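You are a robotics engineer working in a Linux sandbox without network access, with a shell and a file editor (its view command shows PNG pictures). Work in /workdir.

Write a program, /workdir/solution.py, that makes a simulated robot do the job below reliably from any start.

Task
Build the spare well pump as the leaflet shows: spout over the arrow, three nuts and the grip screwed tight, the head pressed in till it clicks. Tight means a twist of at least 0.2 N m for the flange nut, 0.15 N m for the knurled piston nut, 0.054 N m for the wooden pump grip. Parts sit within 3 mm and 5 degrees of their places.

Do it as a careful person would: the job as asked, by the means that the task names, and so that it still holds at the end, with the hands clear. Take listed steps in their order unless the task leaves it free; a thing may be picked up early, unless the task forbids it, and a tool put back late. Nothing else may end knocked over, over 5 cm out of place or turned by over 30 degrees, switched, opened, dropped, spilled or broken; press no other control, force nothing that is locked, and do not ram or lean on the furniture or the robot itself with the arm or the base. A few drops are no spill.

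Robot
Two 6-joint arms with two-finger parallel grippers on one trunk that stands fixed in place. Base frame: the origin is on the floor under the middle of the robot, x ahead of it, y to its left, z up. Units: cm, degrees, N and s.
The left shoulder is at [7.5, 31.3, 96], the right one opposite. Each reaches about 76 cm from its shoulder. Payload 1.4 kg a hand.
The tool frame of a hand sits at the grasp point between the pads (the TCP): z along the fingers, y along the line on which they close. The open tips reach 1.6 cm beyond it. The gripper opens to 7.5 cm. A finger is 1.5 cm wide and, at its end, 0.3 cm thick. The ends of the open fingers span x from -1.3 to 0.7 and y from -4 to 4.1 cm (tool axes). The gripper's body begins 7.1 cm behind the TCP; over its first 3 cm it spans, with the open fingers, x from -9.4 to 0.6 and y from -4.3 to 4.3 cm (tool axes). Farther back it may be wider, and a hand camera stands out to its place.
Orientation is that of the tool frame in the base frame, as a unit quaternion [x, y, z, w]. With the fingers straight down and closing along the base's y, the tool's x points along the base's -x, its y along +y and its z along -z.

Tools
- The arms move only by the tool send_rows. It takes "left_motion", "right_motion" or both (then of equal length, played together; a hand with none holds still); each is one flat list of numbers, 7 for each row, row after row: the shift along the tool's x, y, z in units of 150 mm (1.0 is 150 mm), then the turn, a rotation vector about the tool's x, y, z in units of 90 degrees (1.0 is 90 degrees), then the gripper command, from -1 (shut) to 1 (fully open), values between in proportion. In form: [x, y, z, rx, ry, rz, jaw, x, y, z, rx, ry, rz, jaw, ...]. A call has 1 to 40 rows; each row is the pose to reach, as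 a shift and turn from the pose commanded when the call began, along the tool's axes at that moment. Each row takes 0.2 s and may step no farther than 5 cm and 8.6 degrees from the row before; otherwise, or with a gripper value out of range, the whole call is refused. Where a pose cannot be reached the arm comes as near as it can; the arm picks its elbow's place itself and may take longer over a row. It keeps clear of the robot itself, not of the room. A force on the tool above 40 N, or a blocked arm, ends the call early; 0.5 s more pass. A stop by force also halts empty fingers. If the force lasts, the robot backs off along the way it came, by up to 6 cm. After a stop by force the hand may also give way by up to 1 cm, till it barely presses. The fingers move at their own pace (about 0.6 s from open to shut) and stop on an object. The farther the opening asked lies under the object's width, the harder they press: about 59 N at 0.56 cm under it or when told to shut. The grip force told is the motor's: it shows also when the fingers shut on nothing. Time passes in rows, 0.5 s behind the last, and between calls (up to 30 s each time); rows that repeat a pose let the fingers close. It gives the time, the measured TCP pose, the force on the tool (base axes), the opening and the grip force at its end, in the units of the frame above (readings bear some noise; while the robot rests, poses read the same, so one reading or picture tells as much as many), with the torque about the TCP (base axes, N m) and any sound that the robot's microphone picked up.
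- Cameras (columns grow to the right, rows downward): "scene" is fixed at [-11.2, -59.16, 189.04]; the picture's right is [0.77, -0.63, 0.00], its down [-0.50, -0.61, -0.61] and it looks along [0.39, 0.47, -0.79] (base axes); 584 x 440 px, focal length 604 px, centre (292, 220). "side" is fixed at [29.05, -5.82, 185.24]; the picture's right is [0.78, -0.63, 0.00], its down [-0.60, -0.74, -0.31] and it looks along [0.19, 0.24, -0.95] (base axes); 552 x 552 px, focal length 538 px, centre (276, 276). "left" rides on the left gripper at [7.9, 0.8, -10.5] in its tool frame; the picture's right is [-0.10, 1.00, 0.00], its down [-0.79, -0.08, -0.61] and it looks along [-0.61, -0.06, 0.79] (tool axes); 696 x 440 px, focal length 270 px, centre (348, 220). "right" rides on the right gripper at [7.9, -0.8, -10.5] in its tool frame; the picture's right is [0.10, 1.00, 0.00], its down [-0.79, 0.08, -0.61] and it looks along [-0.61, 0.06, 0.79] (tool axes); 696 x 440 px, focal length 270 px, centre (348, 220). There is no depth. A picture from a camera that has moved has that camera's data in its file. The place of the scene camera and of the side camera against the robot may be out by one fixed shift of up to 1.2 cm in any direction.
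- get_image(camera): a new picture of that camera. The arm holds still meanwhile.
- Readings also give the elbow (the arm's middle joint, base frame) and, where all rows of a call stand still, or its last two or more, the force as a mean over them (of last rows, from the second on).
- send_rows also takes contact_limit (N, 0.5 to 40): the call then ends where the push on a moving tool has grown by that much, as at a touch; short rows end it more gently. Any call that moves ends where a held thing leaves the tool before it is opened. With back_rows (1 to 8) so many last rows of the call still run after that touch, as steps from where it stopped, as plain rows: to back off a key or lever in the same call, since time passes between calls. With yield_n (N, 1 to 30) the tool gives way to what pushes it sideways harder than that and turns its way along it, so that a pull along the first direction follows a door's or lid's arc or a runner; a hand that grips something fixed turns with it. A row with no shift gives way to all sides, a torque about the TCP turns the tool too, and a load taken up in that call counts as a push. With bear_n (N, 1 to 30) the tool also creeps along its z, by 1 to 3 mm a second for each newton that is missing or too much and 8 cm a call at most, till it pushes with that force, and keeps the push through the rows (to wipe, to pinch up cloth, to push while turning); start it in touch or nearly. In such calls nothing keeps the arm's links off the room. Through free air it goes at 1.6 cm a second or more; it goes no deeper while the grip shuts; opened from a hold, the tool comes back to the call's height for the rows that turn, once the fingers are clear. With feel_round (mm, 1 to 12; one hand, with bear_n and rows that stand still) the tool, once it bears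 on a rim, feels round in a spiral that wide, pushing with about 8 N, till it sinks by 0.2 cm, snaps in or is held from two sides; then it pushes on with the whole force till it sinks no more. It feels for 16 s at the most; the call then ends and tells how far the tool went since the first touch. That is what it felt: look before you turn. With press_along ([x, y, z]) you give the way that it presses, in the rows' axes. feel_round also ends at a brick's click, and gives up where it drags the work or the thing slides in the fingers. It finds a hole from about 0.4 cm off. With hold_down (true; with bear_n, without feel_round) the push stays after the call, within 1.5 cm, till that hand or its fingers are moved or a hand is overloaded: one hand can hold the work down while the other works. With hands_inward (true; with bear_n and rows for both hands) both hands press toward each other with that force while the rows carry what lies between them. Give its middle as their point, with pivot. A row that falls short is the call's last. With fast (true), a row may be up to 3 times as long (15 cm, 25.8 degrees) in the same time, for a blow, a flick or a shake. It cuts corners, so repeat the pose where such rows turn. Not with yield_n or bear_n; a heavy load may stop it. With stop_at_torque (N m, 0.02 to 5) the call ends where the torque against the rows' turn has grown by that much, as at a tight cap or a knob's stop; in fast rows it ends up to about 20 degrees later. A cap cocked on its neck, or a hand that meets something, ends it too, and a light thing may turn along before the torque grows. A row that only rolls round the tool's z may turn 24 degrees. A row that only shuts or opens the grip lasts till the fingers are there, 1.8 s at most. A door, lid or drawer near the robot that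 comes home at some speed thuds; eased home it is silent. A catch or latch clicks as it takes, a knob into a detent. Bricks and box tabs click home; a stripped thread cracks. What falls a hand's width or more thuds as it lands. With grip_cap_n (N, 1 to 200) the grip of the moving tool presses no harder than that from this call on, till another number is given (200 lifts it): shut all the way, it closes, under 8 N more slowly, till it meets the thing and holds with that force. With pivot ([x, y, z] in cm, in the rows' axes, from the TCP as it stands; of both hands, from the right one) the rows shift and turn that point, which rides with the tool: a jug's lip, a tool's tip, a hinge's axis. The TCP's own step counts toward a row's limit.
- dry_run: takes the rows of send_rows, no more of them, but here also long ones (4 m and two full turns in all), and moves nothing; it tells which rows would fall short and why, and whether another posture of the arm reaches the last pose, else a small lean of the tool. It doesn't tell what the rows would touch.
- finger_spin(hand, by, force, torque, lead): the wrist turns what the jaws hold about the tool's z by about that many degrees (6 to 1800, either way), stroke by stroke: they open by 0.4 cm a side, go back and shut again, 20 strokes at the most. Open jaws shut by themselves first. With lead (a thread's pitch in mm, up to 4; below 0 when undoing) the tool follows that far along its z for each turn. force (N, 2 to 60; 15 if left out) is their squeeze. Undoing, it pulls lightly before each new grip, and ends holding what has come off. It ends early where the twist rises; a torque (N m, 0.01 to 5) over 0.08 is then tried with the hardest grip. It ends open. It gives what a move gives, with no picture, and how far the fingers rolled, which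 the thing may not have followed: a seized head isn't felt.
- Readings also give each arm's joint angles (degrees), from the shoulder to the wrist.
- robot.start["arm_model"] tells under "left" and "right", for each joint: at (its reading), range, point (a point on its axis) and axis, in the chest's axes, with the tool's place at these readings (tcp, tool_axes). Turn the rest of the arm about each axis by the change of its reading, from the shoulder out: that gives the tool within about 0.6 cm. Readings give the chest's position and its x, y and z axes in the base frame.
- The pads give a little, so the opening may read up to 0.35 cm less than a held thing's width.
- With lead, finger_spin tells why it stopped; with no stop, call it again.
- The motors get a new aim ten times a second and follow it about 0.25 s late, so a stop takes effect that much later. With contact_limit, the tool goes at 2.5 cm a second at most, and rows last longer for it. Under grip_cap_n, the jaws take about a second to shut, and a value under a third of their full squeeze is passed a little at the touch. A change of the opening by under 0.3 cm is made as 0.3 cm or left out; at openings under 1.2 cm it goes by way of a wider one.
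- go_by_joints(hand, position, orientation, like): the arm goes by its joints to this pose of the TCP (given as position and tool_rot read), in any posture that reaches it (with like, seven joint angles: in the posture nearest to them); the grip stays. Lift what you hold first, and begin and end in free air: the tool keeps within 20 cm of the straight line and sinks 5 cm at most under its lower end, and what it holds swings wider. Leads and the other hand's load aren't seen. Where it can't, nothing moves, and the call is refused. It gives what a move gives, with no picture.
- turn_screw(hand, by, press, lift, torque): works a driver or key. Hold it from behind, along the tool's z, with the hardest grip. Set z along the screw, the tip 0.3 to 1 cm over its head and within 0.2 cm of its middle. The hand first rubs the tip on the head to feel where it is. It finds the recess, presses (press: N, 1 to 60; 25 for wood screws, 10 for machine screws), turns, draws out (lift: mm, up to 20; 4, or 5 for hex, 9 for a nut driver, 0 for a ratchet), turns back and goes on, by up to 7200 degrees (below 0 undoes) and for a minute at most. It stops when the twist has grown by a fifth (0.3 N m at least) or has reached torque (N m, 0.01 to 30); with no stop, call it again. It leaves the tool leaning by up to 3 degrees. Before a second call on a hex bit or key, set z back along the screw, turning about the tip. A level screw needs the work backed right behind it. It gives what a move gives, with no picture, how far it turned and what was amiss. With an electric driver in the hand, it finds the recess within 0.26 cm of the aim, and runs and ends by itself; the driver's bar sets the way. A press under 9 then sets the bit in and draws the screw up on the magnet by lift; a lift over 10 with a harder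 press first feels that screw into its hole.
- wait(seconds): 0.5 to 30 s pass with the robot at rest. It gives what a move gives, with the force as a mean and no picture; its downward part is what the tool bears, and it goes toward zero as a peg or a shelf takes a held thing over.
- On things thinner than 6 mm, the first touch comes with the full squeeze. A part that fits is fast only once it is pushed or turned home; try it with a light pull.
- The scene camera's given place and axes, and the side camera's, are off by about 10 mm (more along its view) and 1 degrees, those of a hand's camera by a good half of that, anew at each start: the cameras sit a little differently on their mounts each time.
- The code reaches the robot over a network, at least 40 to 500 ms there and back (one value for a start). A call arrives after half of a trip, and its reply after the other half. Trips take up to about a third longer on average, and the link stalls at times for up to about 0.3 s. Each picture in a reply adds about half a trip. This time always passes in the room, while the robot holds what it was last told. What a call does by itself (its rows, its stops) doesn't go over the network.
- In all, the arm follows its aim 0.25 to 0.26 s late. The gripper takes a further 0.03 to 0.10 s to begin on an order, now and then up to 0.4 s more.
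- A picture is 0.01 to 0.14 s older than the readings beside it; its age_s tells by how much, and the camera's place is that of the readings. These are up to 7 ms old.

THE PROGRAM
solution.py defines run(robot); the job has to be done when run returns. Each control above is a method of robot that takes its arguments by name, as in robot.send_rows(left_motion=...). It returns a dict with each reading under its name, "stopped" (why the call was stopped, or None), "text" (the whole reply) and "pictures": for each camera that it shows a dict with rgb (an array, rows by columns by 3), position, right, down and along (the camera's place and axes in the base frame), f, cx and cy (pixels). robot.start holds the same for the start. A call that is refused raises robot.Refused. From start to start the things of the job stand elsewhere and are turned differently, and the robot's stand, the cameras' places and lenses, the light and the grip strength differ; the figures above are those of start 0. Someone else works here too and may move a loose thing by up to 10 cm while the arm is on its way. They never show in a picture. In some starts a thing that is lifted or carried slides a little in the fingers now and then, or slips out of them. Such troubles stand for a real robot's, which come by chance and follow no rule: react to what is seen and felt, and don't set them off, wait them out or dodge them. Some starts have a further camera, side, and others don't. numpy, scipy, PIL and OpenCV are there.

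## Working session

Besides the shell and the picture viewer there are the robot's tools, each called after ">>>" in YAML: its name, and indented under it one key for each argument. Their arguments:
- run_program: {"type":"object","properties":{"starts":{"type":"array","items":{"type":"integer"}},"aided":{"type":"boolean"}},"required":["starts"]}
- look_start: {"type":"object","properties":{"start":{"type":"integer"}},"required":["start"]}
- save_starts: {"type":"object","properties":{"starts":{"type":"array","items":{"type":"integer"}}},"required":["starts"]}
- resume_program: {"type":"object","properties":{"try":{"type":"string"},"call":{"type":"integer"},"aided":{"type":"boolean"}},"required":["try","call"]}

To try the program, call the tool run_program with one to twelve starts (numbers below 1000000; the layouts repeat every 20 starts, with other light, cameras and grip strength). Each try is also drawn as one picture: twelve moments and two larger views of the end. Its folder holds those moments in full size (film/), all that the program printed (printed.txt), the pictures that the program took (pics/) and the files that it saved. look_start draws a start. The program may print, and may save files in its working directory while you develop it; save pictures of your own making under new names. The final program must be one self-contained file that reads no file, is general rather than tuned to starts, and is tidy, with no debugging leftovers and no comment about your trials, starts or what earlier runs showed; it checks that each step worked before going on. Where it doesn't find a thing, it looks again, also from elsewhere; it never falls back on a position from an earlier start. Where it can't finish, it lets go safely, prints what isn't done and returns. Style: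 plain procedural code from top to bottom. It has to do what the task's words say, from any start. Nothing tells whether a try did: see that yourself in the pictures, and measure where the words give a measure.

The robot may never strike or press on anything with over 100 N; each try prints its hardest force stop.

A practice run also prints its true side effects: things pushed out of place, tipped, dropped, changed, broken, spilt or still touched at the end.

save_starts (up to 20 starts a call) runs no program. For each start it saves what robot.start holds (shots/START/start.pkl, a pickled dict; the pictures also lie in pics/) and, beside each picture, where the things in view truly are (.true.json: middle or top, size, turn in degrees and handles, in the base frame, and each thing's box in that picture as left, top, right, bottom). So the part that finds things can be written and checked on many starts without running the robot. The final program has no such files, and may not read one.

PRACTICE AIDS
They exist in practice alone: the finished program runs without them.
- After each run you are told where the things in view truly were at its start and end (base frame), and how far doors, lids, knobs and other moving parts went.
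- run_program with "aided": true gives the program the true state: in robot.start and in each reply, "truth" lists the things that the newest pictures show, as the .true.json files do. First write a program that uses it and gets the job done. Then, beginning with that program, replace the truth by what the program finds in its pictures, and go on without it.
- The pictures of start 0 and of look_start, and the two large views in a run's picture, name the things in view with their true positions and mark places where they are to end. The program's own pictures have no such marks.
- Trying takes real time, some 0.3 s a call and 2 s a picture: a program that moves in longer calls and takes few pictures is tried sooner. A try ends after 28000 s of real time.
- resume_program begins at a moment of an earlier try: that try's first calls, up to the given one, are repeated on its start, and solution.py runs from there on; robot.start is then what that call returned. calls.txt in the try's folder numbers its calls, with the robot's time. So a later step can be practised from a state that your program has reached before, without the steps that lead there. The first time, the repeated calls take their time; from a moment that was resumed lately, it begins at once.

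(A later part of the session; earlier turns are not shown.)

```bash
cd /workdir; python3 -c "
import json,pickle,os
for s in range(20):
    d=pickle.load(open(f'shots/{s}/start.pkl','rb'))
    print('START',s,list(d['pictures']),d['left_position'],d['right_position'],d['chest position'])
    for c,p in d['pictures'].items(): print('   ',c,p['position'],p['along'],p['f'],p['rgb'].shape)
    T={}
    for c in d['pictures']:
        for t in json.load(open(f'shots/{s}/pics/000_{c}.true.json'))['things']:
            T[(t['name'],tuple(t['centre']))]=t
    for k,t in sorted(T.items()): print('      ',t['name'],t['centre'],t['size'],t['yaw'],t['tilt'],t['foot_top_z'])
"
```

```text
START 0 ['scene', 'right', 'left', 'side'] [23.38, 48.9, 100.16] [28.33, -43.2, 95.64] [0.01, 0.02, 96.0]
    scene [-11.2  -59.16 189.04] [ 0.3853  0.4721 -0.7929] 604.4 (440, 584, 3)
    right [ 20.55 -43.86 106.15] [ 0.6077  0.0506 -0.7926] 269.8 (440, 696, 3)
    left [ 15.4   49.56 110.65] [ 0.608  -0.05   -0.7924] 269.8 (440, 696, 3)
    side [ 29.05  -5.82 185.24] [ 0.192   0.2378 -0.9521] 537.5 (552, 552, 3)
       brass poppet [52.3, 24.9, 74.8] [3.1, 3.1, 3.3] -108.0 0 [73.2, 76.5]
       flange nut [53.4, 11.3, 74.0] [2.7, 2.7, 1.6] -80.0 0 [73.2, 74.8]
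       flange nut [54.0, 16.5, 74.0] [2.7, 2.7, 1.6] -28.0 0 [73.2, 74.8]
       knurled piston nut [45.5, 11.9, 74.5] [2.5, 2.5, 2.6] -82.0 0 [73.2, 75.8]
       leather seal [72.1, -25.2, 73.9] [4.3, 4.3, 1.4] -173.0 0 [73.2, 74.6]
       pump barrel [64.2, 43.2, 79.4] [15.8, 11.3, 12.5] -90.0 0 [73.2, 85.7]
       pump foot [67.5, 14.2, 76.4] [20.0, 13.8, 6.4] -90.0 0 [73.2, 79.6]
       pump head [64.9, -19.8, 74.6] [5.8, 5.8, 2.8] -90.0 0 [73.2, 76.0]
       pump piston [48.2, -5.7, 81.4] [4.1, 4.1, 16.5] -138.0 0 [73.2, 89.7]
       rubber gasket [50.8, 43.2, 74.1] [15.8, 6.0, 0.3] -90.0 0 [74.0, 74.3]
       wooden pump grip [51.9, -17.8, 75.1] [9.0, 2.2, 3.9] -90.0 0 [73.2, 77.0]
START 1 ['scene', 'right', 'left', 'side'] [31.01, 12.14, 95.75] [23.84, -48.49, 101.57] [-0.0, 0.0, 96.01]
    scene [ 78.62 -44.09 163.22] [-0.3575  0.4384 -0.8247] 553.4 (440, 584, 3)
    right [ 16.09 -49.14 112.07] [ 0.6075  0.0505 -0.7927] 269.8 (440, 696, 3)
    left [ 23.06  12.89 106.25] [ 0.6046 -0.0624 -0.794 ] 269.8 (440, 696, 3)
    side [ 20.92 -24.95 177.5 ] [ 0.2127  0.2632 -0.941 ] 687.2 (552, 552, 3)
       brass poppet [46.6, 19.7, 74.8] [3.1, 3.1, 3.3] -60.0 0 [73.2, 76.5]
       flange nut [36.2, 2.9, 74.0] [2.7, 2.7, 1.6] 74.0 0 [73.2, 74.8]
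       flange nut [43.6, 12.4, 74.0] [2.7, 2.7, 1.6] -70.0 0 [73.2, 74.8]
       knurled piston nut [41.3, -11.0, 74.5] [2.5, 2.5, 2.6] 5.0 0 [73.2, 75.8]
       leather seal [61.3, -24.3, 73.9] [4.3, 4.3, 1.4] -168.0 0 [73.2, 74.6]
       pump barrel [50.4, 31.0, 79.4] [15.8, 11.3, 12.5] -90.0 0 [73.2, 85.7]
       pump board [47.0, 2.0, 73.2] [84.0, 32.0, 2.5] -90.0 0 [72.0, 74.5]
       pump foot [53.6, 2.0, 76.4] [20.0, 13.8, 6.4] -90.0 0 [73.2, 79.6]
       pump head [51.0, -32.0, 74.6] [5.8, 5.8, 2.8] -90.0 0 [73.2, 76.0]
       pump piston [43.6, -35.5, 81.4] [4.1, 4.1, 16.5] 82.0 0 [73.2, 89.7]
       rubber gasket [37.0, 31.0, 74.1] [15.8, 6.0, 0.3] -90.0 0 [74.0, 74.3]
       wooden pump grip [38.0, -30.0, 75.1] [9.0, 2.2, 3.9] -90.0 0 [73.2, 77.0]
START 2 ['scene', 'right', 'left', 'side'] [29.63, 15.55, 98.14] [30.43, -13.73, 100.03] [-0.0, -0.02, 96.01]
    scene [ 33.4  -40.47 156.84] [ 0.1539  0.5359 -0.8301] 488.8 (440, 584, 3)
    right [ 22.84 -14.41 110.06] [ 0.6088  0.0617 -0.7909] 269.8 (440, 696, 3)
    left [ 21.7   16.24 108.58] [ 0.611  -0.0629 -0.7891] 269.8 (440, 696, 3)
    side [ 43.65  19.49 175.85] [ 0.0643 -0.1616 -0.9848] 478.0 (552, 552, 3)
       brass poppet [44.0, 10.6, 74.8] [3.1, 3.1, 3.3] 42.0 0 [73.2, 76.5]
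       flange nut [51.8, 20.9, 74.0] [2.7, 2.7, 1.6] -34.0 0 [73.2, 74.8]
       flange nut [53.0, 3.6, 74.0] [2.7, 2.7, 1.6] 124.0 0 [73.2, 74.8]
       knurled piston nut [38.2, -14.3, 73.2] [2.5, 2.5, 2.6] -84.0 90 [71.5, 74.8]
       leather seal [45.9, 1.8, 73.9] [4.3, 4.3, 1.4] -79.0 0 [73.2, 74.6]
       pump barrel [60.4, 41.0, 79.4] [15.8, 11.3, 12.5] -90.0 0 [73.2, 85.7]
       pump board [57.0, 12.0, 73.2] [84.0, 32.0, 2.5] -90.0 0 [72.0, 74.5]
       pump foot [63.6, 19.2, 76.4] [20.0, 13.8, 6.4] -94.0 0 [73.2, 79.6]
       pump head [61.0, -22.0, 74.6] [5.8, 5.8, 2.8] -90.0 0 [73.2, 76.0]
       pump piston [66.1, -3.5, 81.4] [4.1, 4.1, 16.5] 167.0 0 [73.2, 89.7]
       rubber gasket [47.0, 41.0, 74.1] [15.8, 6.0, 0.3] -90.0 0 [74.0, 74.3]
       wooden pump grip [48.0, -20.0, 75.1] [9.0, 2.2, 3.9] -90.0 0 [73.2, 77.0]
START 3 ['scene', 'right', 'left', 'side'] [28.36, 42.63, 95.57] [32.88, -21.83, 99.26] [-0.0, 0.0, 96.01]
    scene [ 38.63 -73.41 144.84] [ 0.1166  0.6997 -0.7049] 481.7 (440, 584, 3)
    right [ 25.03 -22.75 109.76] [ 0.6097  0.065  -0.7899] 269.8 (440, 696, 3)
    left [ 20.38  43.35 106.07] [ 0.6096 -0.0501 -0.7911] 269.8 (440, 696, 3)
    side [ 35.68 -11.39 180.79] [ 0.068   0.1552 -0.9855] 484.1 (552, 552, 3)
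       brass poppet [45.5, -2.2, 74.8] [3.1, 3.1, 3.3] 78.0 0 [73.2, 76.5]
       flange nut [47.4, 10.5, 74.0] [2.7, 2.7, 1.6] 149.0 0 [73.2, 74.8]
       flange nut [52.9, 1.3, 74.0] [2.7, 2.7, 1.6] -81.0 0 [73.2, 74.8]
       knurled piston nut [46.3, -18.9, 74.5] [2.5, 2.5, 2.6] -142.0 0 [73.2, 75.8]
       leather seal [54.8, -40.9, 73.5] [4.3, 4.3, 1.4] -19.0 28 [71.6, 75.5]
       pump barrel [60.4, 31.0, 79.4] [15.8, 11.3, 12.5] -90.0 0 [73.2, 85.7]
       pump board [57.0, 2.0, 73.2] [84.0, 32.0, 2.5] -90.0 0 [72.0, 74.5]
       pump foot [63.6, 2.0, 76.4] [20.0, 13.8, 6.4] -90.0 0 [73.2, 79.6]
       pump head [61.0, -32.0, 74.6] [5.8, 5.8, 2.8] -90.0 0 [73.2, 76.0]
       pump piston [69.5, -26.8, 81.4] [4.1, 4.1, 16.5] 127.0 0 [73.2, 89.7]
       rubber gasket [47.0, 31.0, 74.1] [15.8, 6.0, 0.3] -90.0 0 [74.0, 74.3]
       wooden pump grip [48.0, -30.0, 75.1] [9.0, 2.2, 3.9] -90.0 0 [73.2, 77.0]
START 4 ['scene', 'right', 'left', 'side'] [27.36, 44.47, 95.82] [34.79, -18.52, 95.88] [0.01, -0.0, 96.0]
    scene [ 13.22  41.72 162.16] [ 0.3261 -0.3756 -0.8675] 426.7 (440, 584, 3)
    right [ 26.94 -19.47 106.39] [ 0.606   0.0626 -0.7929] 269.8 (440, 696, 3)
    left [ 19.46  45.25 106.33] [ 0.6053 -0.0514 -0.7943] 269.8 (440, 696, 3)
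    side [ 63.82 -13.52 210.85] [-0.14    0.1423 -0.9799] 669.0 (552, 552, 3)
       brass poppet [39.4, -8.7, 73.6] [3.1, 3.1, 3.3] 2.0 0 [72.0, 75.3]
       flange nut [47.1, 10.0, 74.0] [2.7, 2.7, 1.6] 89.0 0 [73.2, 74.8]
       flange nut [49.0, -1.8, 74.0] [2.7, 2.7, 1.6] -14.0 0 [73.2, 74.8]
       knurled piston nut [68.4, 15.3, 74.5] [2.5, 2.5, 2.6] 78.0 0 [73.2, 75.8]
       leather seal [41.8, 7.4, 73.9] [4.3, 4.3, 1.4] 167.0 0 [73.2, 74.6]
       pump barrel [60.4, 31.0, 79.4] [15.8, 11.3, 12.5] -90.0 0 [73.2, 85.7]
       pump board [57.0, 2.0, 73.2] [84.0, 32.0, 2.5] -90.0 0 [72.0, 74.5]
       pump foot [61.7, -0.5, 76.4] [20.0, 13.8, 6.4] -73.0 0 [73.2, 79.6]
       pump head [61.0, -32.0, 74.6] [5.8, 5.8, 2.8] -90.0 0 [73.2, 76.0]
       pump piston [45.1, -17.6, 81.4] [4.1, 4.1, 16.5] 127.0 0 [73.2, 89.7]
       rubber gasket [47.0, 31.0, 74.1] [15.8, 6.0, 0.3] -90.0 0 [74.0, 74.3]
       wooden pump grip [48.0, -30.0, 75.1] [9.0, 2.2, 3.9] -90.0 0 [73.2, 77.0]
START 5 ['scene', 'right', 'left', 'side'] [29.95, 14.91, 100.08] [35.69, -16.99, 95.74] [0.0, -0.01, 96.01]
    scene [ 82.53 -40.79 149.72] [-0.3705  0.4954 -0.7857] 540.4 (440, 584, 3)
    right [ 27.88 -17.77 106.19] [ 0.6094  0.0638 -0.7903] 269.8 (440, 696, 3)
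    left [ 21.9   15.68 110.51] [ 0.6097 -0.0604 -0.7904] 269.8 (440, 696, 3)
    side [ 13.05 -65.97 113.3 ] [ 0.4152  0.831  -0.3701] 545.0 (552, 552, 3)
       brass poppet [46.6, 17.6, 74.8] [3.1, 3.1, 3.3] -77.0 0 [73.2, 76.5]
       flange nut [42.0, 13.0, 74.0] [2.7, 2.7, 1.6] -90.0 0 [73.2, 74.8]
       flange nut [42.2, 3.8, 74.0] [2.7, 2.7, 1.6] 134.0 0 [73.2, 74.8]
       knurled piston nut [57.2, -11.0, 74.5] [2.5, 2.5, 2.6] 97.0 0 [73.2, 75.8]
       leather seal [36.7, -21.2, 73.9] [4.3, 4.3, 1.4] 102.0 0 [73.2, 74.6]
       pump barrel [55.4, 36.0, 79.4] [15.8, 11.3, 12.5] -90.0 0 [73.2, 85.7]
       pump board [52.0, 7.0, 73.2] [84.0, 32.0, 2.5] -90.0 0 [72.0, 74.5]
       pump foot [58.6, 7.0, 76.4] [20.0, 13.8, 6.4] -90.0 0 [73.2, 79.6]
       pump head [56.0, -27.0, 74.6] [5.8, 5.8, 2.8] -90.0 0 [73.2, 76.0]
       pump piston [46.5, -6.2, 81.4] [4.1, 4.1, 16.5] 143.0 0 [73.2, 89.7]
       rubber gasket [42.0, 36.0, 74.1] [15.8, 6.0, 0.3] -90.0 0 [74.0, 74.3]
       wooden pump grip [43.0, -25.0, 75.1] [9.0, 2.2, 3.9] -90.0 0 [73.2, 77.0]
START 6 ['scene', 'right', 'left', 'side'] [36.97, 21.28, 95.81] [26.46, -6.81, 100.96] [-0.0, -0.01, 96.01]
    scene [ 31.35 -58.79 144.51] [ 0.1272  0.6996 -0.7032] 491.1 (440, 584, 3)
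    right [ 18.41  -7.69 111.41] [ 0.6098  0.0675 -0.7897] 269.8 (440, 696, 3)
    left [ 29.12  22.15 106.29] [ 0.6095 -0.0657 -0.79  ] 269.8 (440, 696, 3)
    side [ 60.91   1.37 175.1 ] [-0.1423  0.1035 -0.9844] 592.7 (552, 552, 3)
       brass poppet [43.6, 24.2, 74.8] [3.1, 3.1, 3.3] 75.0 0 [73.2, 76.5]
       flange nut [41.1, 15.6, 74.0] [2.7, 2.7, 1.6] 17.0 0 [73.2, 74.8]
       flange nut [44.1, 3.5, 74.0] [2.7, 2.7, 1.6] 138.0 0 [73.2, 74.8]
       knurled piston nut [38.2, -12.3, 74.5] [2.5, 2.5, 2.6] -142.0 0 [73.2, 75.8]
       leather seal [63.1, -24.5, 73.9] [4.3, 4.3, 1.4] 138.0 0 [73.2, 74.6]
       pump barrel [55.0, 36.7, 79.4] [15.8, 11.3, 12.5] -91.0 0 [73.2, 85.7]
       pump board [51.0, 7.8, 73.2] [84.0, 32.0, 2.5] -91.0 0 [72.0, 74.5]
       pump foot [56.4, 14.6, 76.4] [20.0, 13.8, 6.4] 83.0 0 [73.2, 79.6]
       pump head [54.3, -26.3, 74.6] [5.8, 5.8, 2.8] -91.0 0 [73.2, 76.0]
       pump piston [45.6, -10.3, 81.4] [4.1, 4.1, 16.5] 76.0 0 [73.2, 89.7]
       rubber gasket [41.6, 37.0, 74.1] [15.8, 6.0, 0.3] -91.0 0 [74.0, 74.3]
       wooden pump grip [41.3, -24.0, 75.1] [9.0, 2.2, 3.9] -91.0 0 [73.2, 77.0]
START 7 ['scene', 'right', 'left', 'side'] [28.63, 17.19, 99.52] [28.99, -41.29, 95.47] [0.01, 0.0, 96.0]
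    scene [ 44.34  86.38 139.02] [ 0.0452 -0.7294 -0.6826] 492.3 (440, 584, 3)
    right [ 21.06 -42.06 105.99] [ 0.6036  0.0524 -0.7955] 269.8 (440, 696, 3)
    left [ 20.76  18.07 109.99] [ 0.6085 -0.063  -0.791 ] 269.8 (440, 696, 3)
    side [ 55.4   24.63 182.14] [-0.0965 -0.066  -0.9931] 633.3 (552, 552, 3)
       brass poppet [42.0, 5.8, 74.8] [3.1, 3.1, 3.3] -38.0 0 [73.2, 76.5]
       flange nut [45.2, 12.3, 74.0] [2.7, 2.7, 1.6] -179.0 0 [73.2, 74.8]
       flange nut [46.8, 22.1, 74.0] [2.7, 2.7, 1.6] 30.0 0 [73.2, 74.8]
       knurled piston nut [54.0, 33.9, 74.5] [2.5, 2.5, 2.6] -145.0 0 [73.2, 75.8]
       leather seal [49.8, -26.2, 73.4] [4.3, 4.3, 1.4] 11.0 24 [71.8, 75.1]
       pump barrel [55.4, 46.0, 79.4] [15.8, 11.3, 12.5] -90.0 0 [73.2, 85.7]
       pump board [52.0, 17.0, 73.2] [84.0, 32.0, 2.5] -90.0 0 [72.0, 74.5]
       pump foot [58.6, 17.0, 76.4] [20.0, 13.8, 6.4] -90.0 0 [73.2, 79.6]
       pump head [56.0, -17.0, 74.6] [5.8, 5.8, 2.8] -90.0 0 [73.2, 76.0]
       pump piston [55.2, 0.5, 81.4] [4.1, 4.1, 16.5] 87.0 0 [73.2, 89.7]
       rubber gasket [42.0, 46.0, 74.1] [15.8, 6.0, 0.3] -90.0 0 [74.0, 74.3]
       wooden pump grip [43.0, -15.0, 75.1] [9.0, 2.2, 3.9] -90.0 0 [73.2, 77.0]
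START 8 ['scene', 'right', 'left', 'side'] [32.87, 26.52, 102.35] [26.52, -6.34, 99.49] [0.0, -0.01, 96.0]
    scene [ 42.48 -46.82 143.93] [ 0.0354  0.6864 -0.7264] 495.1 (440, 584, 3)
    right [ 18.56  -7.11 110.  ] [ 0.6087  0.0652 -0.7907] 269.8 (440, 696, 3)
    left [ 24.98  27.31 112.79] [ 0.6097 -0.0647 -0.79  ] 269.8 (440, 696, 3)
    side [ 30.74  22.89 173.81] [ 0.1962 -0.0125 -0.9805] 569.8 (552, 552, 3)
       brass poppet [40.0, 4.0, 74.8] [3.1, 3.1, 3.3] 146.0 0 [73.2, 76.5]
       flange nut [49.0, 11.9, 74.0] [2.7, 2.7, 1.6] -36.0 0 [73.2, 74.8]
       flange nut [50.5, 21.7, 74.0] [2.7, 2.7, 1.6] 102.0 0 [73.2, 74.8]
       knurled piston nut [54.7, 35.5, 74.5] [2.5, 2.5, 2.6] 131.0 0 [73.2, 75.8]
       leather seal [38.5, 18.2, 73.7] [4.3, 4.3, 1.4] -62.0 33 [71.5, 75.9]
       pump barrel [58.4, 47.5, 79.4] [15.8, 11.3, 12.5] -90.0 0 [73.2, 85.7]
       pump board [55.1, 18.5, 73.2] [84.0, 32.0, 2.5] -90.0 0 [72.0, 74.5]
       pump foot [61.7, 18.5, 76.4] [20.0, 13.8, 6.4] -90.0 0 [73.2, 79.6]
       pump head [59.1, -15.5, 74.6] [5.8, 5.8, 2.8] -90.0 0 [73.2, 76.0]
       pump piston [62.4, 3.4, 81.4] [4.1, 4.1, 16.5] -59.0 0 [73.2, 89.7]
       rubber gasket [45.0, 47.4, 74.1] [15.8, 6.0, 0.3] -90.0 0 [74.0, 74.3]
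       wooden pump grip [46.1, -13.6, 75.1] [9.0, 2.2, 3.9] -90.0 0 [73.2, 77.0]
START 9 ['scene', 'right', 'left', 'side'] [26.7, 5.71, 100.3] [30.94, -24.48, 97.78] [-0.03, 0.02, 96.02]
    scene [  -9.   -110.63  162.21] [ 0.318   0.7151 -0.6225] 604.4 (440, 584, 3)
    right [ 22.97 -25.22 108.29] [ 0.608   0.0642 -0.7914] 269.8 (440, 696, 3)
    left [ 18.84   6.46 110.77] [ 0.609  -0.0651 -0.7905] 269.8 (440, 696, 3)
    side [  8.03 -32.86 180.2 ] [ 0.3235  0.2511 -0.9123] 516.0 (552, 552, 3)
       brass poppet [33.1, 13.6, 74.8] [3.1, 3.1, 3.3] 76.0 0 [73.2, 76.5]
       flange nut [37.4, 7.9, 74.0] [2.7, 2.7, 1.6] 10.0 0 [73.2, 74.8]
       flange nut [39.8, -7.1, 74.0] [2.7, 2.7, 1.6] -121.0 0 [73.2, 74.8]
       knurled piston nut [27.6, -15.8, 73.3] [2.5, 2.5, 2.6] 134.0 0 [72.0, 74.6]
       leather seal [36.2, -37.5, 73.9] [4.3, 4.3, 1.4] 178.0 0 [73.2, 74.6]
       pump barrel [49.3, 31.3, 79.4] [15.8, 11.3, 12.5] -91.0 0 [73.2, 85.7]
       pump board [45.6, 2.3, 73.2] [84.0, 32.0, 2.5] -91.0 0 [72.0, 74.5]
       pump foot [52.2, 2.3, 76.4] [20.0, 13.8, 6.4] -91.0 0 [73.2, 79.6]
       pump head [49.2, -31.7, 74.6] [5.8, 5.8, 2.8] -91.0 0 [73.2, 76.0]
       pump piston [47.1, -51.4, 73.2] [4.1, 4.1, 16.5] -166.0 97 [69.4, 76.9]
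       rubber gasket [35.9, 31.4, 74.1] [15.8, 6.0, 0.3] -91.0 0 [74.0, 74.3]
       wooden pump grip [36.3, -29.6, 75.1] [9.0, 2.2, 3.9] -91.0 0 [73.2, 77.0]
START 10 ['scene', 'right', 'left', 'side'] [33.67, 29.47, 95.76] [29.44, -40.67, 95.51] [0.01, 0.0, 95.99]
    scene [103.09 -49.4  142.7 ] [-0.6304  0.4934 -0.5992] 488.5 (440, 584, 3)
    right [ 21.59 -41.4  106.03] [ 0.6063  0.0517 -0.7935] 269.8 (440, 696, 3)
    left [ 25.69  30.32 106.2 ] [ 0.6091 -0.0601 -0.7908] 269.8 (440, 696, 3)
    side [ 10.74 -10.45 213.75] [ 0.2942  0.1609 -0.9421] 758.3 (552, 552, 3)
       brass poppet [51.7, 34.4, 74.8] [3.1, 3.1, 3.3] -67.0 0 [73.2, 76.5]
       flange nut [45.7, 24.1, 74.0] [2.7, 2.7, 1.6] -146.0 0 [73.2, 74.8]
       flange nut [47.2, 9.5, 74.0] [2.7, 2.7, 1.6] -12.0 0 [73.2, 74.8]
       knurled piston nut [61.8, 2.6, 74.5] [2.5, 2.5, 2.6] 172.0 0 [73.2, 75.8]
       leather seal [51.4, -24.5, 73.7] [4.3, 4.3, 1.4] 3.0 33 [71.9, 75.6]
       pump barrel [54.0, 47.0, 79.4] [15.8, 11.3, 12.5] -90.0 0 [73.2, 85.7]
       pump board [50.7, 18.0, 73.2] [84.0, 32.0, 2.5] -90.0 0 [72.0, 74.5]
       pump foot [57.3, 18.0, 76.4] [20.0, 13.8, 6.4] -90.0 0 [73.2, 79.6]
       pump head [54.7, -16.0, 74.6] [5.8, 5.8, 2.8] -90.0 0 [73.2, 76.0]
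       pump piston [39.1, 24.0, 81.4] [4.1, 4.1, 16.5] 35.0 0 [73.2, 89.7]
       rubber gasket [40.6, 47.0, 74.1] [15.8, 6.0, 0.3] -90.0 0 [74.0, 74.3]
       wooden pump grip [41.7, -14.0, 75.1] [9.0, 2.2, 3.9] -90.0 0 [73.2, 77.0]
START 11 ['scene', 'right', 'left', 'side'] [25.59, 46.88, 95.72] [26.47, -45.4, 100.61] [-0.01, -0.0, 96.0]
    scene [ 59.85 -77.48 136.24] [-0.1766  0.8242 -0.5381] 604.4 (440, 584, 3)
    right [ 18.43 -45.99 111.12] [ 0.6078  0.0481 -0.7926] 269.8 (440, 696, 3)
    left [ 17.75  47.52 106.17] [ 0.6085 -0.053  -0.7918] 269.8 (440, 696, 3)
    side [ 14.27  15.18 179.24] [ 0.2432 -0.138  -0.9601] 419.0 (552, 552, 3)
       brass poppet [53.5, 25.8, 74.8] [3.1, 3.1, 3.3] 109.0 0 [73.2, 76.5]
       flange nut [41.1, 10.3, 74.0] [2.7, 2.7, 1.6] 161.0 0 [73.2, 74.8]
       flange nut [45.5, 18.8, 74.0] [2.7, 2.7, 1.6] 162.0 0 [73.2, 74.8]
       knurled piston nut [37.3, -2.0, 74.5] [2.5, 2.5, 2.6] -155.0 0 [73.2, 75.8]
       leather seal [36.0, -18.0, 73.9] [4.3, 4.3, 1.4] 158.0 0 [73.2, 74.6]
       pump barrel [54.3, 41.3, 79.4] [15.8, 11.3, 12.5] -90.0 0 [73.2, 85.7]
       pump foot [57.3, 12.2, 76.4] [20.0, 13.8, 6.4] -90.0 0 [73.2, 79.6]
       pump head [54.4, -21.8, 74.6] [5.8, 5.8, 2.8] -90.0 0 [73.2, 76.0]
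       pump piston [35.8, -27.9, 81.4] [4.1, 4.1, 16.5] 174.0 0 [73.2, 89.7]
       rubber gasket [40.9, 41.4, 74.1] [15.8, 6.0, 0.3] -90.0 0 [74.0, 74.3]
       wooden pump grip [41.4, -19.7, 75.1] [9.0, 2.2, 3.9] -90.0 0 [73.2, 77.0]
START 12 ['scene', 'right', 'left', 'side'] [30.35, 38.79, 95.6] [34.54, -31.63, 95.86] [0.0, -0.01, 96.01]
    scene [ 88.61  19.12 163.75] [-0.4876 -0.2244 -0.8437] 531.3 (440, 584, 3)
    right [ 26.63 -32.56 106.33] [ 0.6085  0.064  -0.791 ] 269.8 (440, 696, 3)
    left [ 22.42  39.57 106.11] [ 0.6061 -0.0515 -0.7937] 269.8 (440, 696, 3)
    side [ 19.46   0.21 178.6 ] [ 0.2155  0.0245 -0.9762] 520.6 (552, 552, 3)
       brass poppet [37.7, -9.1, 74.8] [3.1, 3.1, 3.3] -106.0 0 [73.2, 76.5]
       flange nut [42.6, 4.0, 74.0] [2.7, 2.7, 1.6] 20.0 0 [73.2, 74.8]
       flange nut [43.3, 10.7, 74.0] [2.7, 2.7, 1.6] 120.0 0 [73.2, 74.8]
       knurled piston nut [33.2, -29.7, 74.5] [2.5, 2.5, 2.6] 74.0 0 [73.2, 75.8]
       leather seal [30.5, -13.3, 73.7] [4.3, 4.3, 1.4] -149.0 36 [71.4, 76.0]
       pump barrel [50.4, 31.0, 79.4] [15.8, 11.3, 12.5] -90.0 0 [73.2, 85.7]
       pump board [47.0, 2.0, 73.2] [84.0, 32.0, 2.5] -90.0 0 [72.0, 74.5]
       pump foot [55.3, -6.1, 76.4] [20.0, 13.8, 6.4] -91.0 0 [73.2, 79.6]
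       pump head [51.0, -32.0, 74.6] [5.8, 5.8, 2.8] -90.0 0 [73.2, 76.0]
       pump piston [58.1, -34.4, 81.4] [4.1, 4.1, 16.5] -78.0 0 [73.2, 89.7]
       rubber gasket [37.0, 31.0, 74.1] [15.8, 6.0, 0.3] -90.0 0 [74.0, 74.3]
       wooden pump grip [38.0, -30.0, 75.1] [9.0, 2.2, 3.9] -90.0 0 [73.2, 77.0]
START 13 ['scene', 'right', 'left', 'side'] [26.84, 5.3, 95.83] [29.3, -56.1, 95.84] [0.02, -0.0, 95.99]
    scene [115.23  -7.73 150.24] [-0.7128  0.1029 -0.6937] 534.3 (440, 584, 3)
    right [ 21.21 -56.76 106.34] [ 0.61    0.0507 -0.7908] 269.8 (440, 696, 3)
    left [ 18.98   6.11 106.24] [ 0.6124 -0.062  -0.7881] 269.8 (440, 696, 3)
    side [-10.47  -3.28 210.29] [ 0.4457  0.0372 -0.8944] 758.3 (552, 552, 3)
       brass poppet [33.3, 7.0, 73.6] [3.1, 3.1, 3.3] 146.0 0 [72.0, 75.3]
       flange nut [42.9, -5.4, 74.0] [2.7, 2.7, 1.6] 159.0 0 [73.2, 74.8]
       flange nut [52.7, -4.3, 74.0] [2.7, 2.7, 1.6] -22.0 0 [73.2, 74.8]
       knurled piston nut [64.2, -31.1, 74.5] [2.5, 2.5, 2.6] -77.0 0 [73.2, 75.8]
       leather seal [35.7, -29.6, 73.9] [4.3, 4.3, 1.4] 178.0 0 [73.2, 74.6]
       pump barrel [55.1, 32.4, 79.4] [15.8, 11.3, 12.5] -91.0 0 [73.2, 85.7]
       pump board [51.5, 3.4, 73.2] [84.0, 32.0, 2.5] -91.0 0 [72.0, 74.5]
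       pump foot [56.7, 13.8, 76.4] [20.0, 13.8, 6.4] -5.0 0 [73.2, 79.6]
       pump head [55.2, -30.6, 74.6] [5.8, 5.8, 2.8] -91.0 0 [73.2, 76.0]
       pump piston [62.7, -20.1, 81.4] [4.1, 4.1, 16.5] -2.0 0 [73.2, 89.7]
       rubber gasket [41.8, 32.5, 74.1] [15.8, 6.0, 0.3] -91.0 0 [74.0, 74.3]
       wooden pump grip [42.2, -28.5, 75.1] [9.0, 2.2, 3.9] -91.0 0 [73.2, 77.0]
START 14 ['scene', 'right', 'left', 'side'] [24.44, 47.57, 102.31] [31.66, -10.78, 95.87] [-0.01, 0.02, 96.0]
    scene [103.53 -16.34 145.63] [-0.6882  0.2794 -0.6696] 514.6 (440, 584, 3)
    right [ 23.79 -11.53 106.34] [ 0.6117  0.0649 -0.7885] 269.8 (440, 696, 3)
    left [ 16.49  48.15 112.76] [ 0.6087 -0.0497 -0.7919] 269.8 (440, 696, 3)
    side [ 23.58  -5.47 177.07] [ 0.1984  0.1187 -0.9729] 649.3 (552, 552, 3)
       brass poppet [38.9, -4.8, 74.8] [3.1, 3.1, 3.3] 144.0 0 [73.2, 76.5]
       flange nut [36.5, 14.9, 74.0] [2.7, 2.7, 1.6] -26.0 0 [73.2, 74.8]
       flange nut [45.6, 19.6, 74.0] [2.7, 2.7, 1.6] 56.0 0 [73.2, 74.8]
       knurled piston nut [54.6, 21.9, 74.5] [2.5, 2.5, 2.6] 124.0 0 [73.2, 75.8]
       leather seal [46.2, -31.4, 73.4] [4.3, 4.3, 1.4] -68.0 23 [71.7, 75.1]
       pump barrel [50.4, 41.0, 79.4] [15.8, 11.3, 12.5] -90.0 0 [73.2, 85.7]
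       pump board [47.0, 12.0, 73.2] [84.0, 32.0, 2.5] -90.0 0 [72.0, 74.5]
       pump foot [51.9, 8.7, 76.4] [20.0, 13.8, 6.4] -177.0 0 [73.2, 79.6]
       pump head [51.0, -22.0, 74.6] [5.8, 5.8, 2.8] -90.0 0 [73.2, 76.0]
       pump piston [55.1, -2.8, 81.4] [4.1, 4.1, 16.5] 4.0 0 [73.2, 89.7]
       rubber gasket [37.0, 41.0, 74.1] [15.8, 6.0, 0.3] -90.0 0 [74.0, 74.3]
       wooden pump grip [38.0, -20.0, 75.1] [9.0, 2.2, 3.9] -90.0 0 [73.2, 77.0]
START 15 ['scene', 'right', 'left', 'side'] [28.18, 18.07, 102.34] [28.49, -42.3, 95.47] [0.01, -0.01, 96.01]
    scene [ 41.11  74.6  157.02] [ 0.1136 -0.5712 -0.8129] 496.6 (440, 584, 3)
    right [ 20.7  -42.93 106.  ] [ 0.6058  0.0522 -0.7939] 269.8 (440, 696, 3)
    left [ 20.16  18.82 112.79] [ 0.6099 -0.0586 -0.7904] 269.8 (440, 696, 3)
    side [ 34.93  22.16 184.09] [ 0.152  -0.0339 -0.9878] 501.3 (552, 552, 3)
       brass poppet [54.6, 27.5, 74.8] [3.1, 3.1, 3.3] 8.0 0 [73.2, 76.5]
       flange nut [52.7, 14.7, 74.0] [2.7, 2.7, 1.6] 115.0 0 [73.2, 74.8]
       flange nut [56.5, 9.6, 74.0] [2.7, 2.7, 1.6] -150.0 0 [73.2, 74.8]
       knurled piston nut [43.0, 31.0, 73.2] [2.5, 2.5, 2.6] 93.0 90 [71.5, 74.8]
       leather seal [68.5, -25.8, 73.6] [4.3, 4.3, 1.4] -172.0 28 [71.8, 75.4]
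       pump barrel [65.4, 46.0, 79.4] [15.8, 11.3, 12.5] -90.0 0 [73.2, 85.7]
       pump foot [68.6, 17.0, 76.4] [20.0, 13.8, 6.4] -90.0 0 [73.2, 79.6]
       pump head [66.0, -17.0, 74.6] [5.8, 5.8, 2.8] -90.0 0 [73.2, 76.0]
       pump piston [47.8, -21.9, 81.4] [4.1, 4.1, 16.5] -37.0 0 [73.2, 89.7]
       rubber gasket [52.0, 46.0, 74.1] [15.8, 6.0, 0.3] -90.0 0 [74.0, 74.3]
       wooden pump grip [53.0, -15.0, 75.1] [9.0, 2.2, 3.9] -90.0 0 [73.2, 77.0]
START 16 ['scene', 'right', 'left', 'side'] [28.44, 17.5, 100.52] [27.88, -43.64, 95.75] [0.0, 0.01, 95.99]
    scene [  7.82 -42.78 163.87] [ 0.3181  0.4324 -0.8437] 438.8 (440, 584, 3)
    right [ 20.12 -44.23 106.3 ] [ 0.6033  0.0555 -0.7956] 269.8 (440, 696, 3)
    left [ 20.48  18.24 110.94] [ 0.6083 -0.0634 -0.7912] 269.8 (440, 696, 3)
    side [ 10.75  35.47 210.52] [ 0.1904 -0.1787 -0.9653] 634.8 (552, 552, 3)
       brass poppet [35.0, 41.2, 73.6] [3.1, 3.1, 3.3] -80.0 0 [72.0, 75.3]
       flange nut [41.8, 15.3, 74.0] [2.7, 2.7, 1.6] -180.0 0 [73.2, 74.8]
       flange nut [46.7, 17.8, 74.0] [2.7, 2.7, 1.6] 7.0 0 [73.2, 74.8]
       knurled piston nut [52.0, -15.2, 74.5] [2.5, 2.5, 2.6] -22.0 0 [73.2, 75.8]
       leather seal [40.0, -5.0, 73.9] [4.3, 4.3, 1.4] 29.0 0 [73.2, 74.6]
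       pump barrel [55.4, 41.0, 79.4] [15.8, 11.3, 12.5] -90.0 0 [73.2, 85.7]
       pump board [52.0, 12.0, 73.2] [84.0, 32.0, 2.5] -90.0 0 [72.0, 74.5]
       pump foot [59.2, 14.6, 76.4] [20.0, 13.8, 6.4] 91.0 0 [73.2, 79.6]
       pump head [56.0, -22.0, 74.6] [5.8, 5.8, 2.8] -90.0 0 [73.2, 76.0]
       pump piston [63.2, -8.2, 81.4] [4.1, 4.1, 16.5] 44.0 0 [73.2, 89.7]
       rubber gasket [42.0, 41.0, 74.1] [15.8, 6.0, 0.3] -90.0 0 [74.0, 74.3]
       wooden pump grip [43.0, -20.0, 75.1] [9.0, 2.2, 3.9] -90.0 0 [73.2, 77.0]
START 17 ['scene', 'right', 'left', 'side'] [28.7, 41.98, 95.62] [34.52, -28.04, 95.87] [0.01, -0.01, 96.0]
    scene [ 26.89  58.01 157.01] [ 0.1427 -0.5679 -0.8107] 489.7 (440, 584, 3)
    right [ 26.54 -28.81 106.36] [ 0.6064  0.0639 -0.7926] 269.8 (440, 696, 3)
    left [ 20.87  42.58 106.07] [ 0.6082 -0.0498 -0.7922] 269.8 (440, 696, 3)
    side [ 15.57  16.12 209.56] [ 0.2531 -0.0961 -0.9627] 758.3 (552, 552, 3)
       brass poppet [33.7, -13.6, 73.6] [3.1, 3.1, 3.3] -103.0 0 [72.0, 75.3]
       flange nut [42.2, 0.3, 74.0] [2.7, 2.7, 1.6] -135.0 0 [73.2, 74.8]
       flange nut [47.8, -3.1, 74.0] [2.7, 2.7, 1.6] 23.0 0 [73.2, 74.8]
       knurled piston nut [55.6, -18.2, 74.5] [2.5, 2.5, 2.6] -5.0 0 [73.2, 75.8]
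       leather seal [65.4, -24.1, 73.9] [4.3, 4.3, 1.4] 33.0 0 [73.2, 74.6]
       pump barrel [55.4, 31.0, 79.4] [15.8, 11.3, 12.5] -90.0 0 [73.2, 85.7]
       pump board [52.0, 2.0, 73.2] [84.0, 32.0, 2.5] -90.0 0 [72.0, 74.5]
       pump foot [54.4, 12.0, 76.4] [20.0, 13.8, 6.4] 176.0 0 [73.2, 79.6]
       pump head [56.0, -32.0, 74.6] [5.8, 5.8, 2.8] -90.0 0 [73.2, 76.0]
       pump piston [64.2, -31.7, 81.4] [4.1, 4.1, 16.5] 13.0 0 [73.2, 89.7]
       rubber gasket [42.0, 31.0, 74.1] [15.8, 6.0, 0.3] -90.0 0 [74.0, 74.3]
       wooden pump grip [43.0, -30.0, 75.1] [9.0, 2.2, 3.9] -90.0 0 [73.2, 77.0]
START 18 ['scene', 'right', 'left', 'side'] [26.8, 5.37, 95.75] [31.75, -23.56, 95.72] [0.01, 0.01, 96.01]
    scene [112.66  53.38 169.12] [-0.5383 -0.4399 -0.7189] 604.4 (440, 584, 3)
    right [ 23.72 -24.3  106.04] [ 0.6113  0.0628 -0.789 ] 269.8 (440, 696, 3)
    left [ 18.8    6.15 106.19] [ 0.6089 -0.065  -0.7906] 269.8 (440, 696, 3)
    side [ 29.97  19.87 172.86] [ 0.2545 -0.2423 -0.9362] 621.5 (552, 552, 3)
       brass poppet [34.3, 16.6, 73.6] [3.1, 3.1, 3.3] -66.0 0 [72.0, 75.3]
       flange nut [45.8, 5.7, 74.0] [2.7, 2.7, 1.6] 82.0 0 [73.2, 74.8]
       flange nut [47.2, -8.5, 74.0] [2.7, 2.7, 1.6] 70.0 0 [73.2, 74.8]
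       knurled piston nut [62.7, -32.6, 74.5] [2.5, 2.5, 2.6] 20.0 0 [73.2, 75.8]
       leather seal [42.0, -22.9, 73.9] [4.3, 4.3, 1.4] 35.0 0 [73.2, 74.6]
       pump barrel [55.4, 26.0, 79.4] [15.8, 11.3, 12.5] -90.0 0 [73.2, 85.7]
       pump board [52.0, -3.0, 73.2] [84.0, 32.0, 2.5] -90.0 0 [72.0, 74.5]
       pump foot [58.6, -3.0, 76.4] [20.0, 13.8, 6.4] -90.0 0 [73.2, 79.6]
       pump head [56.0, -37.0, 74.6] [5.8, 5.8, 2.8] -90.0 0 [73.2, 76.0]
       pump piston [54.6, -23.0, 81.4] [4.1, 4.1, 16.5] -162.0 0 [73.2, 89.7]
       rubber gasket [42.0, 26.0, 74.1] [15.8, 6.0, 0.3] -90.0 0 [74.0, 74.3]
       wooden pump grip [43.0, -35.0, 75.1] [9.0, 2.2, 3.9] -90.0 0 [73.2, 77.0]
START 19 ['scene', 'right', 'left', 'side'] [35.3, 17.47, 95.83] [32.18, -53.0, 95.76] [0.01, -0.02, 96.0]
    scene [114.58 -18.25 152.93] [-0.7054  0.2008 -0.6797] 463.7 (440, 584, 3)
    right [ 24.44 -53.62 105.86] [ 0.6097  0.0519 -0.791 ] 269.8 (440, 696, 3)
    left [ 27.52  18.31 106.31] [ 0.6062 -0.0617 -0.7929] 269.8 (440, 696, 3)
    side [ 17.76 -16.82 185.41] [ 0.3071  0.1269 -0.9432] 565.0 (552, 552, 3)
       brass poppet [33.5, 15.0, 73.6] [3.1, 3.1, 3.3] 135.0 0 [72.0, 75.3]
       flange nut [44.7, 20.5, 74.0] [2.7, 2.7, 1.6] -60.0 0 [73.2, 74.8]
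       flange nut [45.2, 12.0, 74.0] [2.7, 2.7, 1.6] 138.0 0 [73.2, 74.8]
       knurled piston nut [59.8, -14.0, 74.5] [2.5, 2.5, 2.6] 121.0 0 [73.2, 75.8]
       leather seal [61.5, -8.2, 73.9] [4.3, 4.3, 1.4] -93.0 0 [73.2, 74.6]
       pump barrel [53.9, 42.4, 79.4] [15.8, 11.3, 12.5] -90.0 0 [73.2, 85.7]
       pump board [50.7, 13.3, 73.2] [84.0, 32.0, 2.5] -90.0 0 [72.0, 74.5]
       pump foot [57.3, 13.4, 76.4] [20.0, 13.8, 6.4] -90.0 0 [73.2, 79.6]
       pump head [54.9, -20.6, 74.6] [5.8, 5.8, 2.8] -90.0 0 [73.2, 76.0]
       pump piston [59.3, -40.1, 73.2] [4.1, 4.1, 16.5] 147.0 96 [70.0, 76.5]
       rubber gasket [40.5, 42.3, 74.1] [15.8, 6.0, 0.3] -90.0 0 [74.0, 74.3]
       wooden pump grip [41.9, -18.7, 75.1] [9.0, 2.2, 3.9] -90.0 0 [73.2, 77.0]
```

```bash
cd /workdir; mkdir -p v; python3 -c "
import pickle,cv2,numpy as np
for cam in ['scene','side']:
  for k in range(4):
    ims=[]
    for s in range(k*6,min(20,k*6+6)):
        d=pickle.load(open(f'shots/{s}/start.pkl','rb'))
        im=d['pictures'][cam]['rgb'][:,:,::-1].copy()
        cv2.putText(im,str(s),(5,25),0,0.9,(0,255,255),2)
        ims.append(im)
    while len(ims)<6: ims.append(np.zeros_like(ims[0]))
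    cv2.imwrite(f'v/{cam}{k}.png',np.vstack([np.hstack(ims[:3]),np.hstack(ims[3:])]))
"
```

```text
(no output)
```

View /workdir/v/scene0.png

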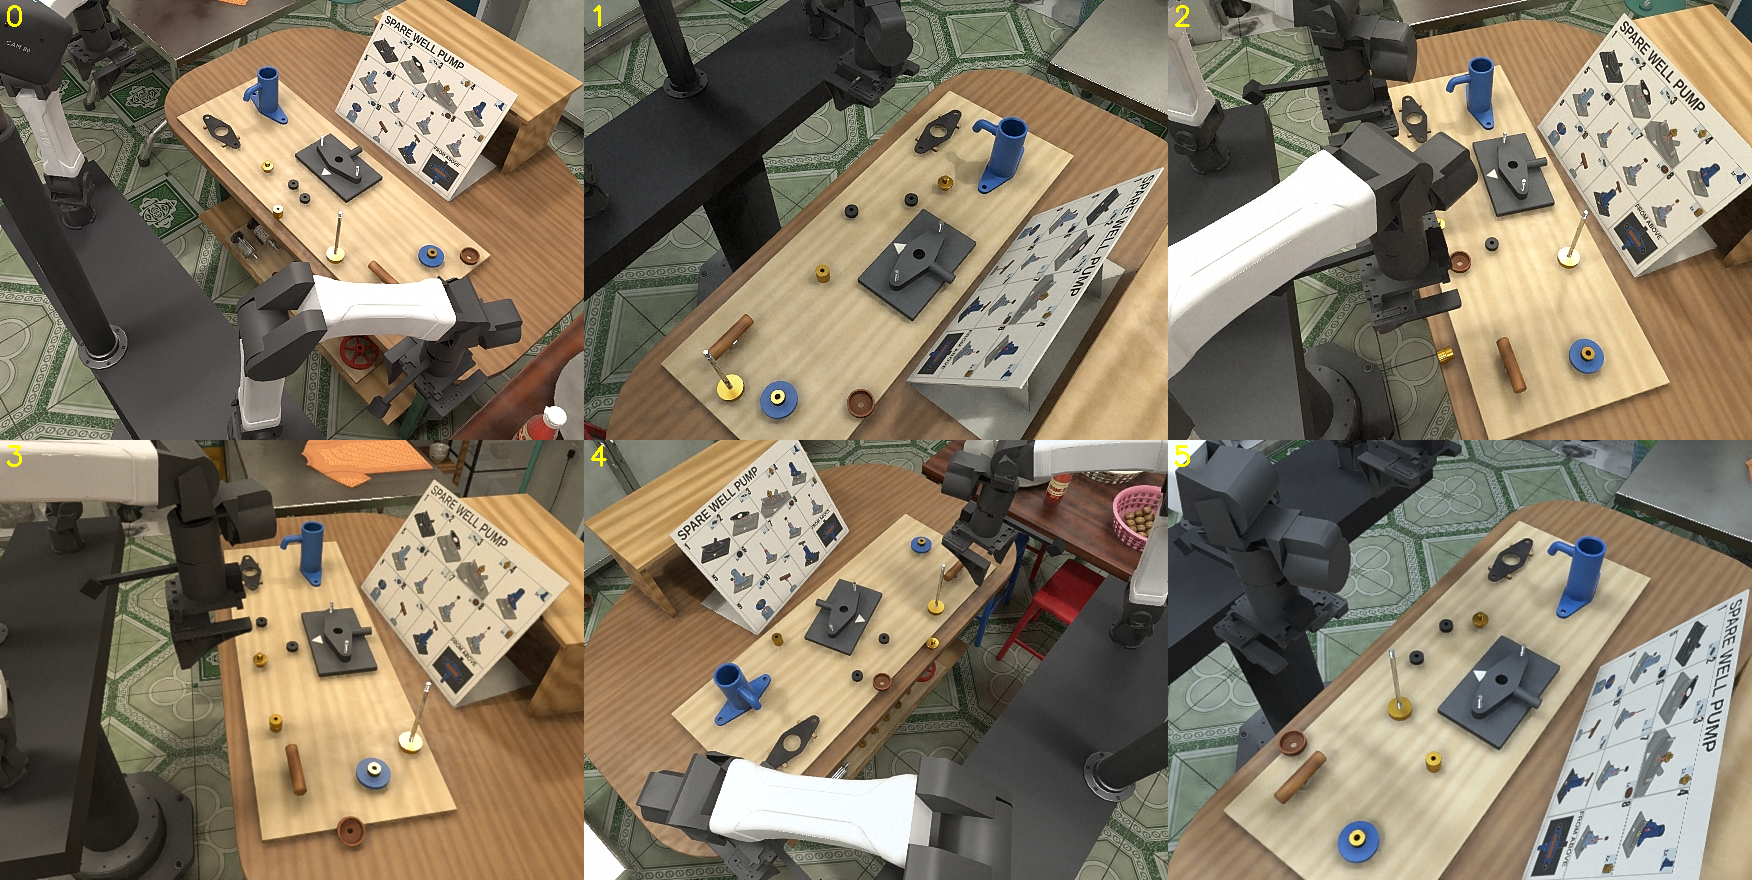

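View /workdir/v/side0.png

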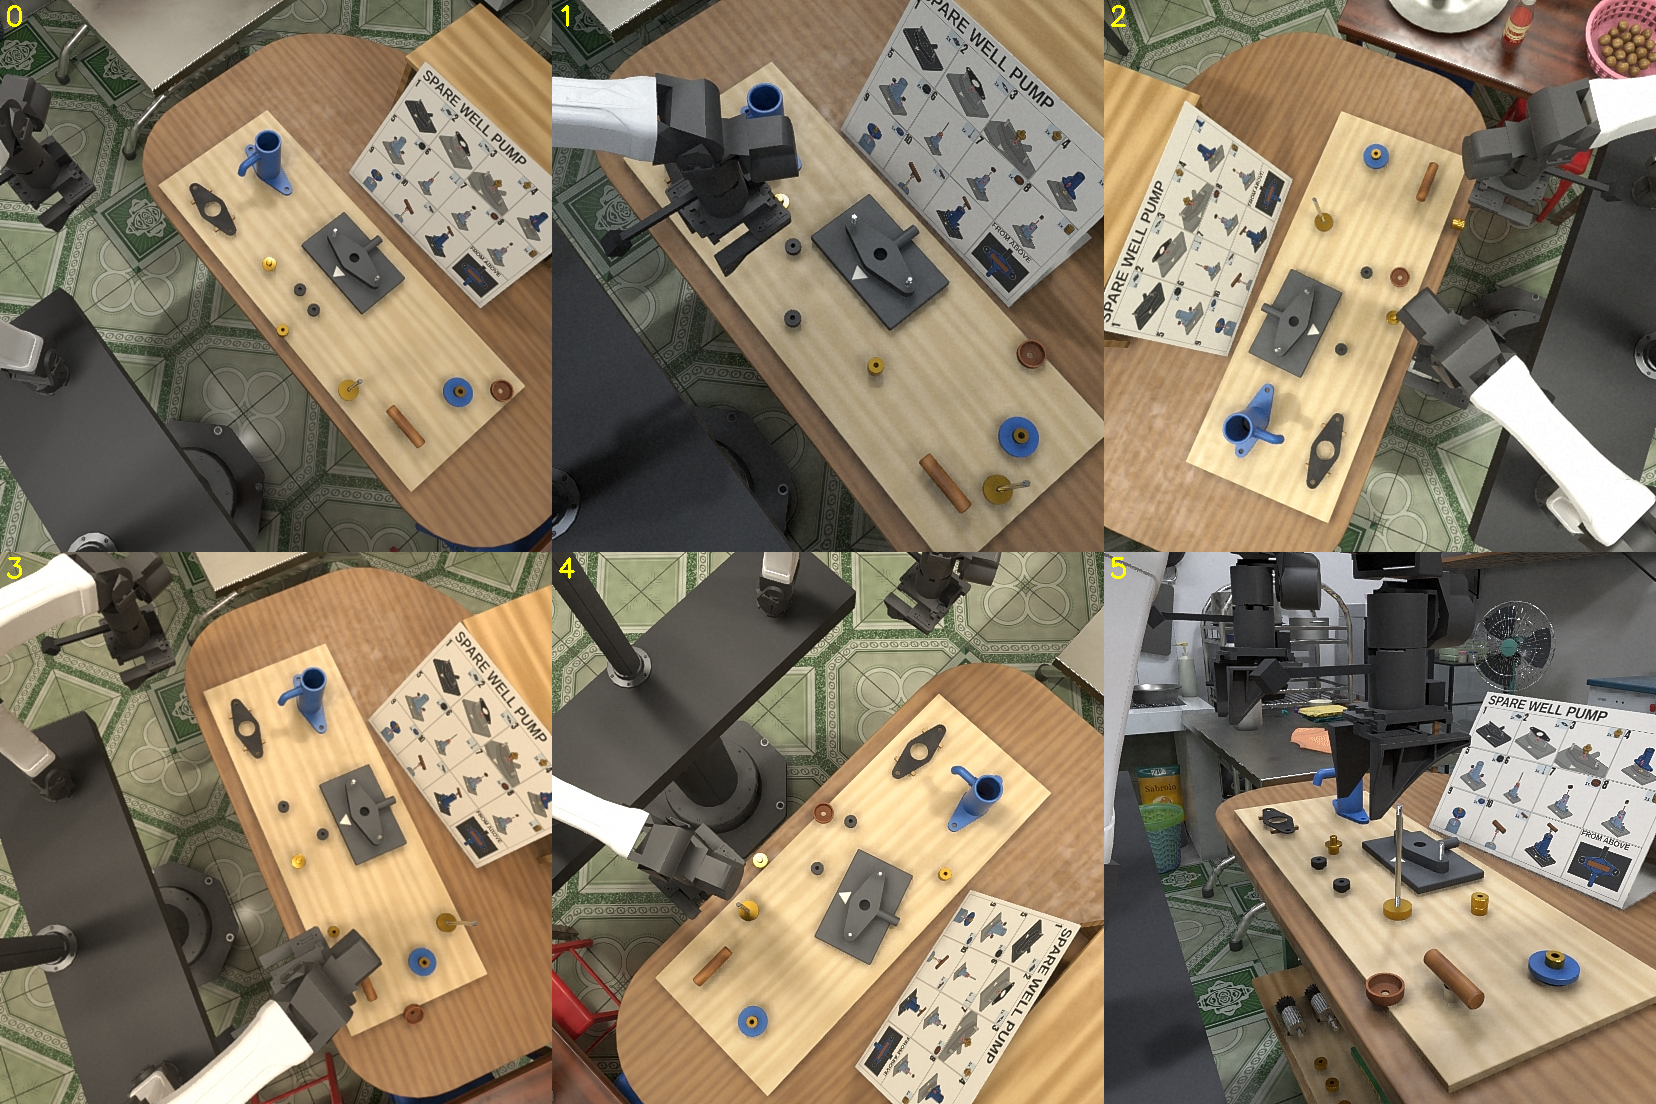

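```bash
cd /workdir; python3 -c "
import pickle,cv2,numpy as np
ims=[]
for s in range(6,20):
    d=pickle.load(open(f'shots/{s}/start.pkl','rb'))
    im=d['pictures']['side']['rgb'][:,:,::-1].copy()
    im=cv2.resize(im,(400,400),interpolation=cv2.INTER_AREA)
    cv2.putText(im,str(s),(5,25),0,0.9,(0,255,255),2)
    ims.append(im)
ims.append(np.zeros_like(ims[0]))
cv2.imwrite(f'v/a.png',np.vstack([np.hstack(ims[:5]),np.hstack(ims[5:10]),np.hstack(ims[10:])]))
"
```

```text
(no output)
```

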